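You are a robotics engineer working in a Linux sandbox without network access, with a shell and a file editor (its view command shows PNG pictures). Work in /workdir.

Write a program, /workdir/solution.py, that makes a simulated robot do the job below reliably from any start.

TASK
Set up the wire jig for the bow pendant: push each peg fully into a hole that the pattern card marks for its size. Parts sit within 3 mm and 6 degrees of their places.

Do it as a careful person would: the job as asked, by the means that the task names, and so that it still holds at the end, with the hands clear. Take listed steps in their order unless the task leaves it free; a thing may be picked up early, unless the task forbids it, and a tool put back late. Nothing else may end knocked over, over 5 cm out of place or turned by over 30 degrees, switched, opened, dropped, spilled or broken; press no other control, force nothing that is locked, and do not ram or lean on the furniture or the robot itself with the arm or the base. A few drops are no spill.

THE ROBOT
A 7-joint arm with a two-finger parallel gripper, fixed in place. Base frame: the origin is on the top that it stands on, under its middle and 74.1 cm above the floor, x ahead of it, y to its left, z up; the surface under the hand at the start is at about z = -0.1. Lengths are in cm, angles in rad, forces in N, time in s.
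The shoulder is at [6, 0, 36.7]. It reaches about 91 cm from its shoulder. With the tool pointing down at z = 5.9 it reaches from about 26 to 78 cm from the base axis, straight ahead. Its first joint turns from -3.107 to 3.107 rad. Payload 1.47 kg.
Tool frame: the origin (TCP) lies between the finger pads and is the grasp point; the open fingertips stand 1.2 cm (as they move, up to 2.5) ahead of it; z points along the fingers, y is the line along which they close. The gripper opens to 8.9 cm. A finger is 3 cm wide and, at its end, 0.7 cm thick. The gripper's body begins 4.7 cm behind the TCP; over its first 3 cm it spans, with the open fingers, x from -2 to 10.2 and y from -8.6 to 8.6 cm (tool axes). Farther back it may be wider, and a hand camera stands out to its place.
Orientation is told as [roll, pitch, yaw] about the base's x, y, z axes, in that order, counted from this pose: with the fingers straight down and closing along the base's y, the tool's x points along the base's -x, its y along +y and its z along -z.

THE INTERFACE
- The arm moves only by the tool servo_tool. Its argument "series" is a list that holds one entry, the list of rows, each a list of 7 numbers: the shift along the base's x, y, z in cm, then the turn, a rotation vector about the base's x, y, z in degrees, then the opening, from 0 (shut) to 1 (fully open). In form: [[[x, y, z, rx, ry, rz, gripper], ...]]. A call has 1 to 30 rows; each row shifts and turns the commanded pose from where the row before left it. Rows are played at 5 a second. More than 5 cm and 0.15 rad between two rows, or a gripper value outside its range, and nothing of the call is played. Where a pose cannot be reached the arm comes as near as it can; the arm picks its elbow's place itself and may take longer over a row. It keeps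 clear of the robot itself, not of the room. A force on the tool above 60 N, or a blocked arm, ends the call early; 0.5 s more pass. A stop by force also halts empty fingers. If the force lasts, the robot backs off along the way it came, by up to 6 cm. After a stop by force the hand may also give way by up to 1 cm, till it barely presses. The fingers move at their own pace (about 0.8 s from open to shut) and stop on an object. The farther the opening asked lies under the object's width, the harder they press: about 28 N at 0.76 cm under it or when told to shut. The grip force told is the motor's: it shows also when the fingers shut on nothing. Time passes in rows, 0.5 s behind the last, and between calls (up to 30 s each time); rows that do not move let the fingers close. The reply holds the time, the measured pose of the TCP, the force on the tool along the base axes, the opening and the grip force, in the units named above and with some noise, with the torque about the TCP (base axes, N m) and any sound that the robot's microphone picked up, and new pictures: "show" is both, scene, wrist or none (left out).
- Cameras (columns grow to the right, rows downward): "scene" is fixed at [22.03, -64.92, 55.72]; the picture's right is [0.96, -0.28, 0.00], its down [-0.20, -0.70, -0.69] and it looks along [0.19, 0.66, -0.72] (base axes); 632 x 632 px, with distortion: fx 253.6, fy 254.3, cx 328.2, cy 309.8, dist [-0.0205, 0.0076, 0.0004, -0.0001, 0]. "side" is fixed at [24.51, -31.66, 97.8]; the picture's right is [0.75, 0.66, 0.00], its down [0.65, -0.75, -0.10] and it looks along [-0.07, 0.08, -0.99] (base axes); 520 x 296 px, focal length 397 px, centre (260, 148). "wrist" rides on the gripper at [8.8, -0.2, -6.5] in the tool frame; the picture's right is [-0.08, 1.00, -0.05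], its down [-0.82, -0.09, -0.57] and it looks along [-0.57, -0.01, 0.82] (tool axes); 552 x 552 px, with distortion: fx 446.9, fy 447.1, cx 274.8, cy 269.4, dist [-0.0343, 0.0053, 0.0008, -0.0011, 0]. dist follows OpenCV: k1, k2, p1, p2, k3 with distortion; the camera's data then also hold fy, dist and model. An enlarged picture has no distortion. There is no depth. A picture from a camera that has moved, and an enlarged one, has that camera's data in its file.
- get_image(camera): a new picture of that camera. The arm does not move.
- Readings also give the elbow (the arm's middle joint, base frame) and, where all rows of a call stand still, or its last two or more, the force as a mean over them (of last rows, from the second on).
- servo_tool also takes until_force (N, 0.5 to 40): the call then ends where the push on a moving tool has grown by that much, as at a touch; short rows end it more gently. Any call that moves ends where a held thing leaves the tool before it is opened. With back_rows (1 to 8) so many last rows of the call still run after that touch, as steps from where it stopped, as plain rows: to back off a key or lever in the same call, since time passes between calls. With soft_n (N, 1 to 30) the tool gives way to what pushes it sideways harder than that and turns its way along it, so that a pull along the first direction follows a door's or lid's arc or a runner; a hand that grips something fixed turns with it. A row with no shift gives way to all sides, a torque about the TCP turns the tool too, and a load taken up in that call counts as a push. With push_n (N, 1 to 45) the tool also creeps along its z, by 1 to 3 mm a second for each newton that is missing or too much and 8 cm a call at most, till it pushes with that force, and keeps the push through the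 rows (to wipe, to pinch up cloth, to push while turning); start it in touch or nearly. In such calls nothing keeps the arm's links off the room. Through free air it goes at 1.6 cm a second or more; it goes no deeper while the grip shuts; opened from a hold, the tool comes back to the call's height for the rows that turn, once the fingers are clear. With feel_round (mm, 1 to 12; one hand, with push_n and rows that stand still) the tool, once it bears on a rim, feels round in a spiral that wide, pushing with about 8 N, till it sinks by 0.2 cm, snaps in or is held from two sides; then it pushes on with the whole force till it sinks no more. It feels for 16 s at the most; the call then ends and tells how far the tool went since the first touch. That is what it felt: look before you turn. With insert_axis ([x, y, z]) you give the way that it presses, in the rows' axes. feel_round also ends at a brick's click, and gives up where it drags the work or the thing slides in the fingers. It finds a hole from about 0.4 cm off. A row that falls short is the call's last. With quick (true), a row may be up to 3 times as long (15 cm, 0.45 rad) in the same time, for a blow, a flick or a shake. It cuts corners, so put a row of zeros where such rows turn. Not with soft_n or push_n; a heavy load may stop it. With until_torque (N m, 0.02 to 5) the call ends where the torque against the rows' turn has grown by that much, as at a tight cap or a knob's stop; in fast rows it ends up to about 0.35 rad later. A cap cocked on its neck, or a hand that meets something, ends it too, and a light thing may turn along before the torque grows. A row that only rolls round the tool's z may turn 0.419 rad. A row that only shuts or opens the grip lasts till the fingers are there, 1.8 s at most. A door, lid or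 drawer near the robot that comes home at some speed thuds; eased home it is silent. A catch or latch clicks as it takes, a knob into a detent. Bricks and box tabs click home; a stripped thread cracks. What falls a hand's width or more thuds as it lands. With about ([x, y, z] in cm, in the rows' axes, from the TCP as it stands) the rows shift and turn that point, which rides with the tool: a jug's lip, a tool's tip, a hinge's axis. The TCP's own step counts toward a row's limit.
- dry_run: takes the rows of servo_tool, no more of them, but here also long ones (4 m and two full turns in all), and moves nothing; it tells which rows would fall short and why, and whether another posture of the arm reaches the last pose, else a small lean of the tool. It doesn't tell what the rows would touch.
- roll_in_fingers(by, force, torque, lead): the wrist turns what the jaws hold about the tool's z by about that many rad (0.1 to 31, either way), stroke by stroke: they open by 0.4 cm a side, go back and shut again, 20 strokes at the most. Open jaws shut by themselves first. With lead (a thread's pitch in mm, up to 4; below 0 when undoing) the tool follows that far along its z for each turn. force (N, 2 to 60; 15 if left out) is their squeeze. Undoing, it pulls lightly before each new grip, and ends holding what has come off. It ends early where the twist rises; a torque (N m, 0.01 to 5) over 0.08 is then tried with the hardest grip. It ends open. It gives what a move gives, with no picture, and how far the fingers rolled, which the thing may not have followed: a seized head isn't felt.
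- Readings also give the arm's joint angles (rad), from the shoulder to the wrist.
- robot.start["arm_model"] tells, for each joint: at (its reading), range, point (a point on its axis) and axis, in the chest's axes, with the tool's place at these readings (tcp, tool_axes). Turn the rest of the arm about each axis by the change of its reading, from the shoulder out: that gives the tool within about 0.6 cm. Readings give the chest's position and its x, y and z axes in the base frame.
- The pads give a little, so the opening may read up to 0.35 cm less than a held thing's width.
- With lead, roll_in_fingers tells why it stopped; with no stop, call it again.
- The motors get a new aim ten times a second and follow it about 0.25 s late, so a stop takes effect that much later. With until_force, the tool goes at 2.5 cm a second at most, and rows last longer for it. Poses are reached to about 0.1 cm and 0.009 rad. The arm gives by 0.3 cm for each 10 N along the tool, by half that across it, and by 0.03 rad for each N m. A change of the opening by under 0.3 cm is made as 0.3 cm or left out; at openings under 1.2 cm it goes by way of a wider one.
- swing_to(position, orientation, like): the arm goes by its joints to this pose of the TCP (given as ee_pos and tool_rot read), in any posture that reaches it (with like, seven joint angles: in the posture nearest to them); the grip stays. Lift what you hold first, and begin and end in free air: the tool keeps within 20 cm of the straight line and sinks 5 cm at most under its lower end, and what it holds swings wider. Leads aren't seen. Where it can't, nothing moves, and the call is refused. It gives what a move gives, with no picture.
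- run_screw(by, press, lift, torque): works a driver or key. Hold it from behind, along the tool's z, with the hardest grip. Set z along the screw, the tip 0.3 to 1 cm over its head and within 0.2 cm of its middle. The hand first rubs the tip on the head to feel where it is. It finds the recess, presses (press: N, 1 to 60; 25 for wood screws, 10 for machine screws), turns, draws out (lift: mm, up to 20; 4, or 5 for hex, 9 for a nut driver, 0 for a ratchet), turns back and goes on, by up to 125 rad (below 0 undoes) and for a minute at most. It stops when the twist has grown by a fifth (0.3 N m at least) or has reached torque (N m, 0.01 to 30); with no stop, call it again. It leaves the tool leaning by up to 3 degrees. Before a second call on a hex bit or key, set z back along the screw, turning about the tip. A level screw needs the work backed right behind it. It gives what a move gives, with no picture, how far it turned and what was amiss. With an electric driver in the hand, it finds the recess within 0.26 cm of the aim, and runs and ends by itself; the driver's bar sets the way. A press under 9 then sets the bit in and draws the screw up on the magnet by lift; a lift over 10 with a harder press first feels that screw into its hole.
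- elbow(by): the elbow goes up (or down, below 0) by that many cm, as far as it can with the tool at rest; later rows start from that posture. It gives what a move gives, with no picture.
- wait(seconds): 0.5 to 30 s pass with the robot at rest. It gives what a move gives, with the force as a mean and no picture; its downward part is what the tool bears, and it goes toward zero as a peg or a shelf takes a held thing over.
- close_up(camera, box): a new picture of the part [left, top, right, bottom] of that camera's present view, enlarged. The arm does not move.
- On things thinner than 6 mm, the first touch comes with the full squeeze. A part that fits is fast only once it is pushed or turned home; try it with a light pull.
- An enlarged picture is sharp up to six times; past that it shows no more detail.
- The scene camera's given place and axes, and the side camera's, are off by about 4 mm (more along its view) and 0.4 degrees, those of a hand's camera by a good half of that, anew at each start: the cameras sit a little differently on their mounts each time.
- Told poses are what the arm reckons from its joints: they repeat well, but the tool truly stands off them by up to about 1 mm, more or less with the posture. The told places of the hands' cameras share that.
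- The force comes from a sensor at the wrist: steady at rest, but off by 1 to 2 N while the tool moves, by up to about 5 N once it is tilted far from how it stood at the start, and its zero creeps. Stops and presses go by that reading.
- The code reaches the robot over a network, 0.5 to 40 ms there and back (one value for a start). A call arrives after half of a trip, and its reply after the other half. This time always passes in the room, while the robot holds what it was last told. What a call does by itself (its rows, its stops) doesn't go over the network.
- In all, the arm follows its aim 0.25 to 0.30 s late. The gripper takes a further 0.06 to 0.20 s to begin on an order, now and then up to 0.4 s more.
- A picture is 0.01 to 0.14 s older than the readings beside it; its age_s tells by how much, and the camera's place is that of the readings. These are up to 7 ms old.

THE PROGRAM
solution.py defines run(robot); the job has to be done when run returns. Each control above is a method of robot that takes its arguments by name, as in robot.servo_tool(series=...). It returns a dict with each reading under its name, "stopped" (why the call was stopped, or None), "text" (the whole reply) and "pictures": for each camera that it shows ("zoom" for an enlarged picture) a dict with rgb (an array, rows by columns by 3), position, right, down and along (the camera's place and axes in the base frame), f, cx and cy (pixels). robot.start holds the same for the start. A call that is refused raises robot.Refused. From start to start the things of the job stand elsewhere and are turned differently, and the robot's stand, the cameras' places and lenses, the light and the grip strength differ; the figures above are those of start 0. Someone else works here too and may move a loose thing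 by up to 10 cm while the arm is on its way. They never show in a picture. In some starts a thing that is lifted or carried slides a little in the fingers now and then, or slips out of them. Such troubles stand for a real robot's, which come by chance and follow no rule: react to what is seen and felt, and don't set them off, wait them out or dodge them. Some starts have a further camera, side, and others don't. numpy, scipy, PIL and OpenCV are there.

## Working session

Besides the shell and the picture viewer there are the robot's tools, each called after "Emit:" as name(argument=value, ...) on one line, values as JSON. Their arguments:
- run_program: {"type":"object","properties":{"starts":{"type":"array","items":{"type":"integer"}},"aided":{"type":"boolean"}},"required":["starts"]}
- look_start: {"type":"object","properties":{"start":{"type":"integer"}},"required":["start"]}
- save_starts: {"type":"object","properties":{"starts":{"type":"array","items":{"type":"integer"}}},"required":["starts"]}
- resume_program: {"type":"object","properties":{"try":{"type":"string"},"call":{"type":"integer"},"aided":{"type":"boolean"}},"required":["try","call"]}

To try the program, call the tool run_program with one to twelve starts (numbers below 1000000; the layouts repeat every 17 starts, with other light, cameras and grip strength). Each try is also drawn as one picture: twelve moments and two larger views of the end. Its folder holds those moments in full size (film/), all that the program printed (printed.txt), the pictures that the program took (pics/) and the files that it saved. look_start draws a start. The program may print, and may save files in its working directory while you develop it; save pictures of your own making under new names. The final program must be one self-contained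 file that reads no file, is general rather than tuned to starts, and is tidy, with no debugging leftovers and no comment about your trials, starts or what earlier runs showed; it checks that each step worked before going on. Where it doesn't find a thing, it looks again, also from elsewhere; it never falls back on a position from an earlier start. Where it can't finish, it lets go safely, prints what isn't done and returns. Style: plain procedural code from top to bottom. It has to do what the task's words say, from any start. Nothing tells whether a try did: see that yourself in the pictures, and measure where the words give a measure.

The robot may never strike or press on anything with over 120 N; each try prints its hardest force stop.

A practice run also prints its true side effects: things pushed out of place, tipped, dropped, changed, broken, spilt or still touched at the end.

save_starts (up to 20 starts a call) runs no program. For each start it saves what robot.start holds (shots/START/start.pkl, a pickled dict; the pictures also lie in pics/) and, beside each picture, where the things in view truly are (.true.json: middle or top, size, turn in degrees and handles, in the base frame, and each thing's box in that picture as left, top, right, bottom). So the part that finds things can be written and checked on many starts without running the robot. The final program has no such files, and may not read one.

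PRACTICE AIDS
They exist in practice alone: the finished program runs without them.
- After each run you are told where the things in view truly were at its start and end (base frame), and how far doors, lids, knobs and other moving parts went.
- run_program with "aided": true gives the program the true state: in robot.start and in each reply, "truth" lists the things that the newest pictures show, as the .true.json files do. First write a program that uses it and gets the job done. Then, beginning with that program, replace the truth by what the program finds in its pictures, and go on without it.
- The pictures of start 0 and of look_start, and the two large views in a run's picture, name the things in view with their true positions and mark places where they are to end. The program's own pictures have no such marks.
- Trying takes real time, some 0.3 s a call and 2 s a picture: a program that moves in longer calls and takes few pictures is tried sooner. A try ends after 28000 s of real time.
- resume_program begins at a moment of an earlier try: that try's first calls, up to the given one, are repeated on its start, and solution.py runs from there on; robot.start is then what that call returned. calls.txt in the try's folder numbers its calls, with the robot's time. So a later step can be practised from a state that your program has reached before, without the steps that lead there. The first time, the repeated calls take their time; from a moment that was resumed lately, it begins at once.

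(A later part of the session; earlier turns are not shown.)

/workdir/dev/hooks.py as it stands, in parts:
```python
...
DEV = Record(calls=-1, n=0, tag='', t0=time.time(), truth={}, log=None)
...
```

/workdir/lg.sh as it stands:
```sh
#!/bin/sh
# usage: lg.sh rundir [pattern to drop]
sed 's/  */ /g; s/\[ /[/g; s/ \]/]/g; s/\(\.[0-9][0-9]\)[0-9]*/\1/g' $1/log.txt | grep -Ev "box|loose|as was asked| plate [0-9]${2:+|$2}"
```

```bash
cd /workdir && for d in runs/024_start11[25] runs/025_start11[678]; do echo == $d; ./lg.sh $d " press | glimpse| down |row [0-9]: the held thing" | grep -B4 -A1 "LOST" | cut -c1-170; done
```

```text
== runs/024_start112
[49] push 6 0.32 [-0.7 0.6 0.2]
[49] PRESSED True -0.1 12 20.12 [-0.24 0.12 -0.5]
[49] PICK 1 [31.74 -55.73 1.11] [0. -0. 1.] cost 0.32 seat [-0.4 0. 2.] [0. 0. -1.] [-1.14 0.83 -0. 1.56 -0. 0.75 0.43]
[50] STOP the held thing left the tool; the commanded pose is now the measured one
[50] LOST 0.34 [34.17 -44.05 8.58]
[50] no insertion False
--
[54] way [array([36., -43., 8.]), array([17., -41., 7.])]
[57] PICK 1 [16.27 -40.29 0.03] [-0.85 -0.52 0.] cost 3.14 seat [-0.6 0. 2.56] [-0.56 0. -0.83] [-1.78 0.81 0.07 1.84 0.67 1.3 -2.73]
[58] way [array([15., -42., 8.]), array([24., -35., 8.]), array([32., -29., 8.])]
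[58] STOP the held thing left the tool; the commanded pose is now the measured one
[58] LOST 0.72 [15.13 -41.69 8.33]
[58] no insertion False
== runs/024_start115
[14] survey placed 0 0
[26] PICK 0 [28.13 -61.76 0.44] [-0.03 -1. -0.] cost 5.14 seat [0. 0. 2.07] [1. -0. 0.] [-1.23 0.97 -0. 1.32 -0. 0.85 0.37]
[27] no insertion False
[27] STOP the held thing left the tool; the commanded pose is now the measured one
[27] LOST 0.38 [33.18 -64.55 7.64]
[30] PICK 0 [39.69 -63.78 0.39] [-1. -0.07 0.] cost 3.76 seat [-0.8 0. 2.7] [-0.56 0. -0.83] [-1.44 1.24 0.17 1.07 1.02 1.01 -2.11]
== runs/025_start116
[50] PICK 2 [25.03 -51.49 0.32] [0.1 -1. -0.] cost 5.07 seat [0. 0. 1.65] [1. 0. 0.] [-1.22 0.67 0. 1.9 0. 0.57 0.26]
[51] no insertion False
[54] PICK 2 [31.19 -57.05 0.2] [-1. 0. 0.] cost 2.18 seat [-0.2 -0. 2.56] [-0.56 0. -0.83] [-1.59 0.96 0.18 1.61 1.17 0.93 -2.4]
[54] way [array([30., -57., 10.]), array([29., -57., 7.])]
[55] LOST 1.41 [29.16 -57.05 6.88]
[58] PICK 2 [25.89 -57.23 0.23] [1. 0. 0.] cost 3.9 seat [-0.4 -0. 2.7] [-0.62 0. -0.79] [-0.88 1.29 -0.09 0.89 -0.67 1.52 2.52]
--
[70] PRESSED True -0.13 12 23.37 [-0.15 0.1 -0.51]
[70] PICK 0 [13.39 -36.76 1.07] [0. 0. 1.] cost 0.23 seat [0.4 0. 1.93] [0. 0. -1.] [-1.38 0.27 0. 2.6 0. 0.27 -0.86]
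[72] held 0.65 [0. -0.04 0. 0.] 0.66 [0. -0.04 -0.15 0.]
[72] over D9 [-1. 0.2 -0.01 2.66 0. 0.27 -1.]
[72] LOST 0.45 [25.13 -29.99 7.48]
[72] INSERT FAILED
== runs/025_start117
[42] PICK 0 [-7.95 -60.8 -0.02] [-0.87 0.5 0.] cost 3.49 seat [-0.6 0. 2.84] [-0.56 -0. -0.83] [-2.23 1.01 0.15 1.49 1.05 1.04 -2.36]
[42] way [array([-9., -60., 10.]), array([-10., -60., 7.])]
[43] way [array([14., -32., 8.]), array([10., -28., 9.])]
[43] STOP the held thing left the tool; the commanded pose is now the measured one
[43] LOST 0.32 [11.78 -29.36 8.54]
[43] no insertion False
--
[64] push 3.5 0.78 [0. -0.1 0.]
[64] PRESSED True -0.14 12 23.32 [-0.04 0.11 -0.07]
[64] PICK 1 [-11.3 -42.53 1.33] [0. 0. 1.] cost 0.21 seat [0.4 0. 2.] [0. 0. -1.] [-1.97 0.43 -0. 2.28 -0. 0.42 -1.44]
[65] STOP the held thing left the tool; the commanded pose is now the measured one
[65] LOST 0.65 [14.84 -36.6 8.91]
[65] no insertion False
== runs/025_start118
[18] way [array([18., 14., 20.]), array([13., 20., 22.]), array([13., 21., 19.])]
[19] way [array([15., 21., 21.]), array([21., 20., 20.]), array([28., 18., 19.])]
[28] PICK 1 [4.64 -43.38 0.49] [-1. 0.07 0.] cost 2.75 seat [-0.4 -0. 2.63] [-0.56 0. -0.83] [-2.13 0.72 0.1 2.03 0.92 1.12 -2.71]
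[29] REFUSED it found no way there; nothing moved [-1.5 0.16 0.07 2.72 0.88 0.72 0.37] [-2.11 0.73 0.08 2. 0.91 1.15 -2.71]
[29] LOST 0.8 [17.52 -25.78 9.26]
[29] no insertion False
--
[39] no insertion False
[39] way [array([30., -6., 9.]), array([19., -30., 8.]), array([8., -53., 7.])]
[42] PICK 0 [8. -53.29 0.18] [1. 0. 0.] cost 3.09 seat [-0.6 0. 2.84] [-0.56 0. -0.83] [-1.09 0.95 -0.11 1.57 -0.83 1.26 2.51]
[42] way [array([10., -53., 11.]), array([10., -53., 7.])]
[43] LOST 0.52 [10.09 -53.19 7.23]
[43] way [array([10., -52., 11.]), array([9., -52., 14.])]
--
[55] way [array([19., -28., 14.]), array([33., 9., 12.]), array([31., 8., 7.])]
[56] no insertion False
[56] way [array([33., 7., 12.]), array([0., -31., 16.]), array([3., -36., 7.])]
[56] STOP the held thing left the tool; the commanded pose is now the measured one
[56] LOST 0.4 [33.03 6.79 11.65]
[59] NO GRIP 0 [29.21 6.48 0.22] [0.61 -0.79 0.]
--
[73] way [array([29., 8., 9.]), array([5., -35., 9.]), array([5., -35., 7.])]
[76] PICK 0 [3.16 -36.04 0.21] [-0.85 -0.52 -0.] cost 3.43 seat [-0.6 0. 2.77] [-0.56 0. -0.83] [-2.03 0.8 0.05 1.84 0.47 1.4 -2.84]
[76] way [array([3., -36., 11.]), array([1., -37., 7.])]
[77] STOP the held thing left the tool; the commanded pose is now the measured one
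[77] LOST 0.36 [15.58 -21.33 9.27]
[77] no insertion False
```

```bash
cd /workdir && cat > final.sh <<'EOF'
#!/bin/sh
cat src/p*.py | grep -v '# DEV$' > ${1:-solution.py}
EOF
chmod +x final.sh && ./final.sh /tmp/final.py && cat > dev/lint.py <<'EOF'
import ast,sys,re,builtins,symtable
src=open(sys.argv[1]).read(); t=ast.parse(src)
top={n.name for n in t.body if isinstance(n,ast.FunctionDef)}|{x.id for n in t.body if isinstance(n,ast.Assign) for tg in n.targets for x in ast.walk(tg) if isinstance(x,ast.Name)}|{(a.asname or a.name) for n in t.body if isinstance(n,(ast.Import,ast.ImportFrom)) for a in n.names}
used={x.id for x in ast.walk(t) if isinstance(x,ast.Name) and isinstance(x.ctx,ast.Load)}
print('unused top',top-used)
def walk(s):
    for y in s.get_symbols():
        if y.is_global() and y.get_name() not in top and not hasattr(builtins,y.get_name()): print('undefined',s.get_name(),y.get_name())
    for c in s.get_children(): walk(c)
walk(symtable.symtable(src,'x','exec'))
for f in t.body:
    if isinstance(f,ast.FunctionDef):
        st={x.id for x in ast.walk(f) if isinstance(x,ast.Name) and isinstance(x.ctx,ast.Store)}|{a.arg for x in ast.walk(f) if isinstance(x,ast.arguments) for a in x.args}
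        ld={x.id for x in ast.walk(f) if isinstance(x,ast.Name) and isinstance(x.ctx,ast.Load)}
        if st-ld-{'_'}: print('unused local',f.name,st-ld-{'_'})
        if st&top: print('shadow',f.name,st&top)
L=src.split('\n'); print(len(L),'lines')
for i,l in enumerate(L):
    if len(l)>100 or l!=l.rstrip() or re.search(r'DEV|trace|keep\(',l): print(i+1,len(l),l.strip()[:60])
    if l.startswith('# -----') and not (L[i-1]==L[i-2]=='' and L[i-3]): print('blank lines',i+1)
EOF
python3 dev/lint.py /tmp/final.py
```

```text
unused top {'run'}
undefined top row
undefined top column
undefined top y
undefined top x
1904 lines
222 110 at_ease = (np.abs(joints[:, 2]) < np.where(np.abs(joints[:, 
blank lines 449
blank lines 577
712 102 & (np.abs(weight.mean(1) - 0.45) < 0.3) & (norm(places - gri
733 102 plate = min((fit_grid(grid_record([*middle, yaw, pitch]), ro
753 102 arm.lens_shift, arm.lens_turn, arm.joint_errors = values[5:8
761 103 guess = np.r_[world.plate.middle, math.atan2(way[1], way[0])
851 101 touched = move_by(-5.5 * UP, until_force=6) and not move_by(
912 101 totals = sum(edge_match(shot, paths) @ part for shot, part i
1036 103 return np.quantile(yellow, 0.4) < 0.3 and (bright < -0.2 if 
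1121 103 edges = sample(shot.wide_edges, np.float32(pixels) + np.floa
1147 105 fits += [fit_peg(make_peg(size, floor + height * UP, axis), 
1148 103 return max(fits, key=lambda fit: fit.match + 0.03 * min(fit.
1189 103 middles, axes = before.middle + moves[:, :3] @ ways, turn(mo
1203 107 peg = make_peg(before.size, before.middle + move[:3] @ ways,
1254 102 return [solid for solid in obstacles(but=peg) if corners(sol
1284 101 [1.5 * np.maximum(1.3 - free, 0), 4, 5 + 3 * np.maximum(drop
1338 102 fit = np.flatnonzero(tool_gap(hand_balls(SHUT), positions, a
1359 102 costs = (norm(axes[:, :2, 2]) + 0.1 * norm(strokes) + 0.1 * 
1395 102 distance_to(solid, seated(hole).middle - 0.3 * UP) > seated(
1505 106 match, views = peg_match(peg, peg.middle[None], peg.axis[Non
1511 104 for peg in [peg for peg in pegs if all(norm(old.middle - peg
1541 101 doubts = [doubt for doubt in doubts if all(norm(doubt.middle
1562 103 shots += filter(None, [look_at(world.plate.middle + along * 
```

Emit:
run_program(starts=[122,123,124,125,126,130])

```text
start 122: the program ran to its end; ended at 1129 s after 702 calls; force stops 0; side effects: none; picture: runs/026_start122/film.png
truly, at the start (base frame, cm): wire jig plate middle [31.5, -14.8, 0.1], turned -92.0 degrees; medium peg middle [25.6, -1.4, 0.1], turned -4.0 degrees; small peg middle [27.5, 12.8, -0.1], turned -15.0 degrees; large peg middle [42.2, 5.9, 0.7], turned 18.0 degrees; medium peg middle [34.0, -0.6, 0.1], turned -156.0 degrees; medium peg middle [41.0, -31.7, 0.7], turned -103.0 degrees; small peg middle [22.3, -30.3, 0.7], turned -86.0 degrees; large peg middle [20.1, -40.2, 0.7], turned -127.0 degrees; small peg middle [40.3, -37.1, 0.7], turned -119.0 degrees; medium peg middle [23.4, -60.7, 0.7],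 turned -71.0 degrees; small peg middle [38.9, -40.5, 0.7], turned 41.0 degrees; pattern card middle [55.4, -15.7, 12.6], turned -94.0 degrees; right peg block middle [29.8, -36.2, 0.2], turned -2.0 degrees; left peg block middle [31.1, 5.8, 0.2], turned -92.0 degrees
truly, at the end (base frame, cm): wire jig plate middle [31.5, -14.8, 0.1], turned -92.0 degrees; small peg middle [29.6, -6.0, 1.4], turned 76.0 degrees; medium peg middle [31.5, -14.8, 1.4], turned -108.0 degrees; small peg middle [35.7, -19.3, 1.4], turned -129.0 degrees; large peg middle [33.5, -21.4, 1.4], turned -87.0 degrees; small peg middle [27.2, -12.5, 1.4], turned -166.0 degrees; medium peg middle [29.5, -10.4, 1.4], turned 58.0 degrees; medium peg middle [35.9, -14.9, 1.4], turned -89.0 degrees; small peg middle [29.1, -23.4, 1.4], turned -71.0 degrees; large peg middle [33.9, -8.4, 1.4], turned -33.0 degrees; small peg middle [36.0, -10.6, 1.4], turned -89.0 degrees; medium peg middle [29.2, -19.1, 1.4], turned -48.0 degrees; small peg middle [27.1, -16.8, 1.4], turned 71.0 degrees; right peg block middle [29.8, -36.2, 0.2], turned -2.0 degrees; pattern card middle [55.4, -15.7, 12.6], turned -94.0 degrees; left peg block middle [31.1, 5.8, 0.2], turned -92.0 degrees
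All 12 pegs are pushed home in their marked holes.

start 123: the program ran to its end; ended at 974 s after 606 calls; force stops 0; side effects: none; picture: runs/026_start123/film.png
truly, at the start (base frame, cm): wire jig plate middle [24.8, -30.0, 0.6], turned -88.0 degrees; small peg middle [31.1, -14.3, 1.2], turned 77.0 degrees; medium peg middle [24.3, -5.4, 2.1], turned -52.0 degrees; small peg middle [34.5, -1.5, 1.2], turned 127.0 degrees; large peg middle [21.6, -9.9, 2.1], turned -174.0 degrees; small peg middle [21.6, -13.9, 1.2], turned -175.0 degrees; medium peg middle [36.0, -9.2, 1.2], turned -20.0 degrees; medium peg middle [22.2, -43.5, 1.2], turned 159.0 degrees; small peg middle [32.8, -56.2, 1.2], turned -61.0 degrees; large peg middle [28.6, -42.7, 0.9], turned 1.0 degrees; small peg middle [18.6, -44.5, 1.2], turned 124.0 degrees; medium peg middle [14.0, -54.1, 1.2], turned -16.0 degrees; small peg middle [22.9, -55.8, 1.2], turned 153.0 degrees; brooch back middle [33.0, 8.4, 3.6], turned -127.0 degrees; steel bench block middle [33.0, 8.4, 1.3], turned -127.0 degrees; left peg block middle [25.6, -7.7, 0.7], turned -90.0 degrees
truly, at the end (base frame, cm): wire jig plate middle [24.8, -30.0, 0.6], turned -88.0 degrees; small peg middle [20.6, -28.1, 1.9], turned 46.0 degrees; medium peg middle [24.8, -30.0, 1.9], turned -66.0 degrees; small peg middle [29.0, -34.1, 1.9], turned 67.0 degrees; large peg middle [27.0, -36.2, 1.9], turned -175.0 degrees; small peg middle [22.5, -21.8, 1.9], turned 169.0 degrees; medium peg middle [28.9, -29.9, 1.9], turned -50.0 degrees; medium peg middle [22.8, -34.2, 1.9], turned 158.0 degrees; small peg middle [20.7, -32.2, 1.9], turned -16.0 degrees; large peg middle [26.6, -23.8, 1.9],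 turned -36.0 degrees; small peg middle [23.0, -38.4, 1.9], turned 124.0 degrees; medium peg middle [22.6, -26.0, 1.9], turned 14.0 degrees; small peg middle [28.8, -25.8, 1.9], turned -178.0 degrees; pattern card middle [50.3, -38.2, 13.1], turned -87.0 degrees; left peg block middle [25.6, -7.7, 0.7], turned -90.0 degrees; right peg block middle [25.5, -49.7, 0.7], turned -90.0 degrees
All 12 pegs are pushed home in their marked holes.

start 124: the program ran to its end; ended at 1339 s after 890 calls; force stops 0; side effects: none; picture: runs/026_start124/film.png
truly, at the start (base frame, cm): wire jig plate middle [48.6, 30.5, 0.1], turned 176.0 degrees; small peg middle [20.4, 26.5, 0.7], turned 115.0 degrees; medium peg middle [33.1, 34.5, 0.1], turned 86.0 degrees; small peg middle [24.6, 33.8, 1.6], turned -37.0 degrees; large peg middle [34.2, 38.4, 0.4], turned -92.0 degrees; small peg middle [33.1, 29.8, 0.7], turned -53.0 degrees; medium peg middle [27.9, 39.9, 0.7], turned -52.0 degrees; medium peg middle [74.4, 20.3, 0.1], turned -94.0 degrees; small peg middle [62.0, 23.6, 0.7], turned -129.0 degrees; large peg middle [74.4, 24.2, 0.7], turned 40.0 degrees; small peg middle [63.8, 17.6, -0.1], turned 175.0 degrees; medium peg middle [62.9, 39.4, 0.7], turned 95.0 degrees; small peg middle [63.2, 27.6, 0.7], turned -125.0 degrees; left peg block middle [26.6, 29.8, 0.2], turned -3.0 degrees; brooch back middle [11.0, 34.0, 2.7], turned 31.0 degrees; steel bench block middle [11.0, 34.0, 0.7], turned 31.0 degrees
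truly, at the end (base frame, cm): wire jig plate middle [48.2, 30.3, 0.1], turned 175.0 degrees; small peg middle [56.5, 31.7, 1.4], turned 87.0 degrees; medium peg middle [47.9, 26.2, 1.4], turned -175.0 degrees; small peg middle [43.8, 26.6, 1.4], turned 52.0 degrees; large peg middle [41.9, 28.8, 1.4], turned 176.0 degrees; small peg middle [40.2, 33.0, 1.4], turned -52.0 degrees; medium peg middle [48.2, 30.3, 1.4], turned -67.0 degrees; medium peg middle [52.5, 32.0, 1.4], turned -82.0 degrees; small peg middle [50.6, 34.2, 1.4], turned -159.0 degrees; large peg middle [54.2, 27.8, 1.4], turned 56.0 degrees; small peg middle [51.9, 25.9, 1.4], turned 170.0 degrees; medium peg middle [44.3, 32.7, 1.4], turned 155.0 degrees; small peg middle [46.5, 34.6, 1.4], turned 130.0 degrees; left peg block middle [26.6, 29.8, 0.2], turned -3.0 degrees; pattern card middle [47.1, 53.5, 12.7], turned 1.0 degrees; right peg block middle [68.6, 27.9, 0.2], turned -3.0 degrees
All 12 pegs are pushed home in their marked holes.

start 125: the program ran to its end; ended at 975 s after 640 calls; force stops 1, the hardest at 60 N; side effects: none; picture: runs/026_start125/film.png
truly, at the start (base frame, cm): wire jig plate middle [53.1, 21.9, 0.3], turned -1.0 degrees; small peg middle [29.0, 15.3, 1.8], turned 142.0 degrees; medium peg middle [25.9, 32.4, 1.0], turned 79.0 degrees; small peg middle [25.5, 26.7, 1.0], turned 108.0 degrees; large peg middle [33.8, 33.8, 0.6], turned 179.0 degrees; small peg middle [34.1, 23.1, 1.8], turned -47.0 degrees; medium peg middle [24.9, 13.5, 1.0], turned -163.0 degrees; medium peg middle [66.8, 25.9, 1.0], turned 175.0 degrees; small peg middle [74.7, 32.1, 1.0], turned 115.0 degrees; large peg middle [66.6, 10.7, 1.0], turned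 157.0 degrees; small peg middle [72.5, 9.8, 0.1], turned -4.0 degrees; medium peg middle [79.8, 26.0, 1.0], turned -102.0 degrees; small peg middle [70.7, 32.8, 1.0], turned -13.0 degrees; left peg block middle [31.7, 21.9, 0.4], turned -3.0 degrees; brooch back middle [13.6, 30.3, 3.2], turned 55.0 degrees; pattern card middle [62.1, 45.9, 12.8], turned -2.0 degrees
truly, at the end (base frame, cm): wire jig plate middle [53.0, 21.8, 0.3], turned -1.0 degrees; small peg middle [50.8, 17.6, 1.6], turned 127.0 degrees; medium peg middle [48.7, 19.7, 1.6], turned 64.0 degrees; small peg middle [55.0, 17.5, 1.6], turned 123.0 degrees; large peg middle [46.7, 24.0, 1.6], turned 169.0 degrees; small peg middle [44.5, 19.8, 1.6], turned -62.0 degrees; medium peg middle [52.9, 21.8, 1.6], turned 167.0 degrees; medium peg middle [57.1, 19.6, 1.6], turned 174.0 degrees; small peg middle [48.8, 26.1, 1.6], turned 114.0 degrees; large peg middle [59.3, 23.7, 1.6], turned 172.0 degrees; small peg middle [61.4, 19.5, 1.6], turned 60.0 degrees; medium peg middle [53.0, 26.0, 1.6], turned -87.0 degrees; small peg middle [57.3, 25.9, 1.6], turned 18.0 degrees; right peg block middle [73.3, 21.6, 0.4], turned 179.0 degrees; pattern card middle [62.1, 45.9, 12.8], turned -2.0 degrees; left peg block middle [31.7, 21.9, 0.4], turned -3.0 degrees
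All 12 pegs are pushed home in their marked holes.

start 126: the program ran to its end; ended at 931 s after 614 calls; force stops 0; side effects: none; picture: runs/026_start126/film.png
truly, at the start (base frame, cm): wire jig plate middle [31.4, -35.6, -0.2], turned 168.0 degrees; small peg middle [55.3, -29.4, 1.2], turned 110.0 degrees; medium peg middle [54.9, -34.6, 1.2], turned -164.0 degrees; small peg middle [57.6, -40.0, 0.4], turned -167.0 degrees; large peg middle [46.4, -38.5, 0.4], turned -26.0 degrees; small peg middle [45.6, -44.6, 0.4], turned -162.0 degrees; medium peg middle [59.1, -32.8, 0.4], turned 117.0 degrees; medium peg middle [14.5, -21.2, 0.4], turned 31.0 degrees; small peg middle [4.3, -40.7, 0.4], turned -4.0 degrees; large peg middle [8.5, -42.9, 0.4], turned 65.0 degrees; medium peg middle [16.9, -29.7, 0.4], turned -136.0 degrees; small peg middle [4.8, -28.9, 0.4], turned 141.0 degrees; pattern card middle [25.7, -57.8, 12.3], turned 173.0 degrees; right peg block middle [10.7, -32.4, -0.1], turned 175.0 degrees; left peg block middle [52.6, -35.7, -0.1], turned 175.0 degrees
truly, at the end (base frame, cm): wire jig plate middle [31.4, -35.6, -0.2], turned 168.0 degrees; small peg middle [34.2, -32.1, 1.1], turned 95.0 degrees; medium peg middle [35.8, -34.5, 1.1], turned -179.0 degrees; small peg middle [30.2, -31.3, 1.1], turned 178.0 degrees; large peg middle [37.0, -38.9, 1.1], turned -26.0 degrees; small peg middle [39.8, -35.3, 1.1], turned -161.0 degrees; medium peg middle [30.6, -39.6, 1.1], turned 86.0 degrees; medium peg middle [31.4, -35.7, 1.1], turned 31.0 degrees; small peg middle [34.6, -40.5, 1.1], turned 26.0 degrees; large peg middle [25.0, -36.4, 1.1], turned -25.0 degrees; small peg middle [26.6, -38.8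, 1.1], turned 169.0 degrees; medium peg middle [27.8, -32.8, 1.1], turned -121.0 degrees; small peg middle [23.8, -32.0, 1.1], turned 171.0 degrees; pattern card middle [25.7, -57.8, 12.3], turned 173.0 degrees; right peg block middle [10.7, -32.4, -0.1], turned 175.0 degrees; left peg block middle [52.6, -35.7, -0.1], turned 175.0 degrees
All 12 pegs are pushed home in their marked holes.

start 130: the program ran to its end; ended at 1005 s after 634 calls; force stops 0; side effects: none; picture: runs/026_start130/film.png
truly, at the start (base frame, cm): wire jig plate middle [29.3, -14.2, 0.4], turned -92.0 degrees; small peg middle [26.4, 0.3, 1.0], turned -96.0 degrees; medium peg middle [22.3, 12.5, 1.0], turned 165.0 degrees; small peg middle [30.3, 13.1, 1.0], turned -138.0 degrees; large peg middle [23.4, 4.0, 1.9], turned -151.0 degrees; small peg middle [38.3, 5.2, 1.0], turned 129.0 degrees; medium peg middle [36.4, 12.9, 1.0], turned 150.0 degrees; medium peg middle [41.2, -40.7, 1.0], turned -136.0 degrees; small peg middle [31.3, -41.9, 1.0], turned -15.0 degrees; large peg middle [42.5, -30.0, 0.6], turned 96.0 degrees; small peg middle [19.2, -30.3, 1.0], turned 99.0 degrees; medium peg middle [18.1, -38.4, 1.0], turned 125.0 degrees; small peg middle [28.4, -28.0, 0.2], turned 167.0 degrees; right peg block middle [30.8, -33.9, 0.5], turned -87.0 degrees; pattern card middle [52.8, -12.5, 12.8], turned -86.0 degrees
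truly, at the end (base frame, cm): wire jig plate middle [29.3, -14.2, 0.4], turned -92.0 degrees; small peg middle [33.4, -18.6, 1.7], turned -7.0 degrees; medium peg middle [27.3, -9.9, 1.7], turned 121.0 degrees; small peg middle [25.0, -11.9, 1.8], turned 177.0 degrees; large peg middle [31.3, -20.6, 1.7], turned -166.0 degrees; small peg middle [33.7, -10.0, 1.7], turned 68.0 degrees; medium peg middle [27.1, -18.4, 1.7], turned 60.0 degrees; medium peg middle [29.3, -14.2, 1.7], turned -106.0 degrees; small peg middle [25.0, -16.2, 1.7], turned -165.0 degrees; large peg middle [31.6, -7.9, 1.7], turned -138.0 degrees; small peg middle [26.9, -22.6, 1.7], turned 115.0 degrees; medium peg middle [33.6, -14.3, 1.7], turned 171.0 degrees; small peg middle [27.4, -5.6, 1.7], turned -91.0 degrees; pattern card middle [52.8, -12.5, 12.8], turned -86.0 degrees; right peg block middle [30.8, -33.9, 0.5], turned -87.0 degrees; left peg block middle [27.3, 6.5, 0.5], turned -87.0 degrees
All 12 pegs are pushed home in their marked holes.
```

```bash
cd /workdir && python3 sum.py runs/026_* | cut -c1-300; grep -h "ON PLATE" runs/026_*/log.txt | awk '{printf "%s ", $4}'; grep -h "calibrated" runs/026_*/log.txt | sed 's/  */ /g' | awk 'NR%2==0'
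```

```text
runs/026_start122 {'survey': 3, 'PICK': 16, 'no insertion': 4, 'set down': 3, 'PRESSED': 12, 'LOST': 2, 'INSERT FAILED': 1, 'STOP': 3, 'END': 1} ['[88] END None 1083.93 150.62']
   press -0.1/12 -0.14/12 -0.1/27 -0.09/13 -0.11/21 -0.09/21 -0.09/12 -0.1/18 -0.11/12 -0.06/25 -0.08/22 -0.1/12
runs/026_start123 {'survey': 2, 'PICK': 13, 'no insertion': 1, 'set down': 1, 'PRESSED': 12, 'STOP': 13, 'ON PLATE': 3, 'END': 1} ['[65] END None 967.38 80.14']
   press -0.14/14 -0.13/12 -0.15/20 -0.13/15 -0.15/12 -0.12/12 -0.14/17 -0.14/12 -0.13/13 -0.14/12 -0.11/12 -0.13/12
runs/026_start124 {'survey': 3, 'PICK': 14, 'ON PLATE': 10, 'PRESSED': 12, 'STOP': 12, 'REFUSED': 1, 'no insertion': 1, 'set down': 2, 'PLATE': 2, 'INSERT FAILED': 1, 'SEATED?': 1, 'END': 1} ['[88] END None 1318.56 105.45']
   press -0.14/25 -0.15/12 -0.11/12 -0.14/12 -0.13/35 -0.16/28 -0.15/12 -0.14/20 -0.14/12 -0.13/31 -0.18/28 -0.12/12
runs/026_start125 {'survey': 2, 'PICK': 13, 'STOP': 14, 'PRESSED': 12, 'no insertion': 1, 'set down': 1, 'ON PLATE': 2, 'SEATED?': 1, 'END': 1} ['[64] END None 966.22 67.43']
   press -0.12/12 -0.13/19 -0.14/12 -0.13/12 -0.12/16 -0.14/16 -0.13/12 -0.13/12 -0.14/12 -0.14/15 -0.17/17 -0.14/14
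runs/026_start126 {'survey': 2, 'DOUBT': 1, 'PICK': 12, 'ON PLATE': 5, 'PRESSED': 12, 'PLATE': 1, 'END': 1} ['[63] END None 922.42 56.42']
   press -0.13/12 -0.14/12 -0.08/12 -0.11/12 -0.13/12 -0.12/12 -0.1/12 -0.13/12 -0.11/12 -0.12/12 -0.13/12 -0.11/12
runs/026_start130 {'survey': 2, 'PICK': 14, 'no insertion': 2, 'set down': 2, 'PRESSED': 12, 'STOP': 13, 'ON PLATE': 2, 'END': 1} ['[64] END None 966.04 74.05']
   press -0.12/29 -0.12/12 -0.12/16 -0.1/21 -0.11/12 -0.12/16 -0.11/12 -0.13/12 -0.13/12 0.07/23 -0.12/12 -0.12/12
-0.06 0.04 -0.03 -0.09 -0.1 -0.09 0.01 -0.05 -0.05 -0.01 -0.13 -0.12 -0.19 0.01 -0.11 -0.08 0.01 0.02 -0.02 -0.01 -0.01 -0.04 [11] calibrated 8 0.31 [ 0.29 -0.11 -0.28] [ 0. -0.02 0.07] [ 0. 0. 0.01 0.01 -0.01 0.05 0. ] [ 31.56 -14.76 0.88] 0.99
[15] calibrated 8 0.31 [ 0.04 0.02 -0.12] [ 0.13 -0.09 -0.01] [ 0. 0.01 0. 0.01 -0.04 0.03 0. ] [ 24.73 -30. 1.36] 0.94
[11] calibrated 8 0.41 [ 0.13 0.03 -0.57] [-0.07 0.11 0.06] [-0. 0. 0.02 0. 0.02 0.06 -0. ] [48.58 30.52 0.88] 0.94
[11] calibrated 8 0.48 [ 0.19 0.07 -0.46] [-0.17 -0.12 0.12] [-0. 0. 0.01 0.01 0.03 0.03 0. ] [53.06 21.83 1.1 ] 0.97
[12] calibrated 8 0.46 [ 0.23 -0.13 -0.78] [0.13 0.12 0.09] [-0. -0.01 -0. -0.02 0.03 0.02 0. ] [ 31.38 -35.56 0.52] 0.94
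[11] calibrated 8 0.35 [ 0.19 -0.04 -0.48] [ 0.05 -0.02 -0.03] [-0. -0.01 0.03 0.02 -0. 0.06 0. ] [ 29.35 -14.14 1.15] 0.97
```

```bash
cd /workdir && ./lg.sh runs/026_start130 | grep -B14 "PRESSED True 0.07" | cut -c1-120; echo; ./lg.sh runs/026_start125 | grep -B9 -A1 "passed its limit" | cut -c1-120; echo; sed 's/  */ /g; s/\[ /[/g; s/ \]/]/g; s/\(\.[0-9][0-9]\)[0-9]*/\1/g' runs/026_start124/log.txt | grep -E " plate |PLATE|PRESSED|over|FAILED|SEATED| push" | cut -c1-100 | sed 's/ push \([^ ]*\) \([^ ]*\) .*/ p\2/' | awk '/ p-?[0-9]/{printf " %s",$2; next}{printf "\n%s",$0}' | head -70
```

```text
[55] held 0.72 [0.03 0. 0. 0.] 0.73 [0.01 0. 0. 0.]
[55] ON PLATE -0.01 
[55] push 3.5 0.18 [0.2 -1.4 0.5]
[55] push 6 0.18 [0.2 -1.6 0.6]
[55] push 6 0.18 [0. -1.7 0.8]
[55] press 0.53 [0.4 -0.39 3.56] [-0.06 0.1 -0.06]
[55] press 0.5 [0.82 -0.98 8.94] [-0.12 0.09 -0.09]
[55] press 0.5 [0.15 -0.86 15.55] [-0.11 0.09 -0.09]
[55] press 0.41 [1.63 -0.65 20.09] [-0.1 0.06 -0.18]
[55] press 0.27 [1.62 -0.78 20.52] [-0.18 0.11 -0.32]
[55] press 0.17 [1.93 -0.77 23.11] [-0.16 0.11 -0.42]
[55] press 0.13 [2.29 -1.34 29.42] [-0.14 0.11 -0.46]
[55] press 0.11 [2.12 -1.64 32.79] [-0.13 0.12 -0.48]
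[55] press 0.07 [1.85 -1.52 37.77] [-0.1 0.09 -0.52]
[55] PRESSED True 0.07 23.11 37.77 [-0.1 0.09 -0.52]

[26] way [array([66., 9., 13.]), array([72., 7., 7.])]
[27] glimpse 0.81 1.0 [0.04 -0.1 -0.06] 
[27] down [-0. -0.01 -0.03] 
[27] way [array([73., 8., 9.]), array([67., 15., 10.]), array([61., 22., 10.]), array([61., 22., 9.])]
[28] held 0.68 [0.03 0. 0. 0.] 0.7 [0.03 0. 0. -0.07]
[28] over D9 [0.62 0.88 -0.09 1.49 -0.58 1.05 -0.9]
[28] push 3.5 0.15 [0.9 0.4 0.]
[28] push 6 0.17 [0.9 0. 0.4]
[28] push 6 0.85 [1.2 0.3 0.8]
[28] STOP stopped in row 4: the force on the tool passed its limit at 60 N (the readings are from after the stop); the c
[28] press -0.11 [0.42 -0.06 3.66] [0.03 -0.1 -0.04]


[12] plate 45 45 0.56 [0. -0. 0.]
[14] plate 133 135 0.41 [-0.04 0.02 0.]
[28] over A3 [0.75 0.89 -0.04 1.45 -0.42 1.24 -0.62]
[28] plate 31 36 0.4 [-0.06 0.06 0.] p0.04 p-0.15
[29] ON PLATE -0.09 
[29] plate 15 30 1.36 [-0. -0.06 0.] p0.16 p0.16 p0.17
[29] PRESSED True -0.14 24.86 34.68 [0. -0.28 -0.72]
[31] over A5 [0.71 0.62 -0.44 2.08 1.28 0.97 0.61]
[31] plate 42 45 0.47 [0.09 0.09 0.] p0.05 p-0.13
[32] ON PLATE -0.1 
[32] plate 20 35 1.56 [0.01 -0.01 0.] p0.44
[32] PRESSED True -0.15 12 23.02 [-0.13 -0.21 -0.45]
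[34] over B8 [0.79 0.91 -0.03 1.43 -0.15 1.45 -0.21]
[34] plate 23 29 0.57 [0.03 -0.06 0.] p0.17 p0.37
[34] PRESSED True -0.11 12 22.56 [-0.12 0.02 -0.33]
[40] over D3 [0.27 0.64 0.2 2. 1.06 0.48 1.04]
[40] plate 30 38 0.18 [-0.11 -0.05 0.] p0.41
[40] PRESSED True -0.14 12 20.63 [-0.24 -0.33 -0.39]
[42] over D1 [0.52 0.81 0.04 1.56 0.05 0.88 0.52]
[42] plate 11 25 0.15 [-0.04 0.05 0.] p0.11 p0.11 p0.11 p-0.11
[43] ON PLATE -0.09 
[43] PLATE few [np.int64(4)] 19 p0.01 p0.1 p0.09 p0.09 p-0.0 p-0.01 p0.01 p0.02
[44] ON PLATE 0.01 
[44] plate 6 20 0.25 [-0.32 -0.15 0.] p-0.01 p0.12 p0.12 p0.12 p-0.02 p-0.02 p-0.02 p0.0 p-0.02
[44] INSERT FAILED
[48] plate 41 45 0.15 [0. 0. 0.]
[50] plate 120 135 0.31 [-0.01 -0. 0.]
[64] over E6 [0.69 0.59 0.01 1.97 -0.01 0.58 0.19]
[64] plate 25 34 0.41 [-0.01 -0.08 0.] p-0.09
[65] ON PLATE -0.05 
[65] plate 15 23 0.51 [-0.01 -0.01 0.] p0.19 p0.19 p0.19
[65] PRESSED True -0.13 34.54 42.69 [-0.16 -0.24 -0.68]
[67] over D9 [0.77 0.46 -0.01 2.21 0.02 0.47 0.75]
[67] plate 22 30 0.73 [0.08 0.02 0.] p0.11 p0.11 p0.11 p-0.06
[68] ON PLATE -0.05 
[68] plate 15 26 0.75 [-0.05 -0.03 0.] p0.09 p0.03 p0.16 p0.16 p0.16
[68] PRESSED True -0.16 28.47 37.01 [-0.14 -0.25 -0.7]
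[70] over C5 [0.63 0.57 0. 2. -0.01 0.56 2.48]
[70] plate 31 43 0.39 [-0.01 0.12 0.] p0.37
[70] PRESSED True -0.15 12 20.47 [-0.17 -0.1 -0.44]
[72] over E4 [0.69 0.66 -0.03 1.85 0.01 0.63 1.18]
[72] plate 30 41 0.38 [-0.07 -0.05 0.] p0.13 p0.15 p0.15 p-0.06
[73] ON PLATE -0.01 
[73] plate 23 35 0.46 [-0.01 -0.02 0.] p0.15 p0.15 p0.16
[73] PRESSED True -0.14 19.6 27.64 [-0.19 -0.25 -0.68]
[75] over D7 [0.7 0.52 0.01 2.1 -0.02 0.52 0.2]
[75] plate 25 37 0.57 [0.1 -0.01 0.] p0.23 p0.75
[75] PRESSED True -0.14 12 21.7 [-0.03 -0.01 -0.07]
[77] over A7 [0.58 0.43 0.03 2.27 -0.02 0.44 -1.73]
[77] plate 23 44 0.23 [0.04 0.07 0.] p0.05 p-0.16
[78] ON PLATE -0.13 
[78] plate 15 36 0.34 [-0.11 -0.1 0.] p0.07 p0.08 p0.08 p-0.02 p-0.02 p-0.04 p0.15 p0.15 p0.16
[78] PRESSED True -0.13 31.37 41.52 [-0.02 -0.03 -0.71]
[80] over D1 [0.55 0.74 0.03 1.7 -0.02 0.7 -2.04]
[80] plate 24 36 0.29 [-0.17 -0.08 0.] p0.04 p-0.15
[81] ON PLATE -0.12 
[81] plate 13 26 0.66 [0.01 -0.05 0.] p0.18 p0.18 p0.18
[81] PRESSED True -0.18 28.09 39.9 [-0.26 -0.38 -0.73]
[83] over B2 [0.53 0.61 -0.01 1.97 -0.07 0.45 0.32]
[83] plate 10 26 0.27 [-0.05 0.11 0.] p-0.24
[84] ON PLATE -0.19 
[84] PLATE few [np.int64(3)] 23 p0.21 p0.49
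[84] PRESSED True -0.12 12 21.86 [-0.32 -0.19 -0.42]
[85] plate 33 45 0.18 [0.1 0.01 0.]
[87] plate 90 135 0.33 [0. -0.01 0.]
[87] SEATED? 2 [0.38] 1.96
```

```bash
cd /workdir && sed 's/  */ /g' runs/026_start125/log.txt | grep -B4 -A8 "passed its limit" | cut -c1-130; grep -n -i -B3 -A1 "limit\|60 N" runs/026_start125/calls.txt | cut -c1-260 | head
```

```text
[28] push 6 0.17 [0.9 0. 0.4]
[28] STOP stopped in row 14: the force on the tool changed by as much as was asked; the commanded pose now lies on the row's line,
[28] push 6 0.85 [1.2 0.3 0.8]
[28] STOP stopped in row 20: the force on the tool changed by as much as was asked; the commanded pose now lies on the row's line,
[28] STOP stopped in row 4: the force on the tool passed its limit at 60 N (the readings are from after the stop); the commanded p
[28] STOP stopped in row 19: the force on the tool changed by as much as was asked; the commanded pose now lies on the row's line,
[28] press -0.11 [ 0.42 -0.06 3.66] [ 0.03 -0.1 -0.04]
[28] press -0.12 [ 0.39 -0.79 6.74] [ 0.02 -0.09 -0.05]
[28] press -0.12 [-0.1 0.04 8.28] [ 0.01 -0.09 -0.05]
[28] press -0.12 [-0.5 -0.61 11.18] [ 0.01 -0.09 -0.05]
[28] press -0.12 [-0.59 -0.15 13.65] [ 0. -0.09 -0.05]
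[28] press -0.12 [-0.48 0.46 16.14] [ 0. -0.1 -0.05]
[28] press -0.12 [-0.58 -0.02 19.02] [-0.01 -0.1 -0.05]
```

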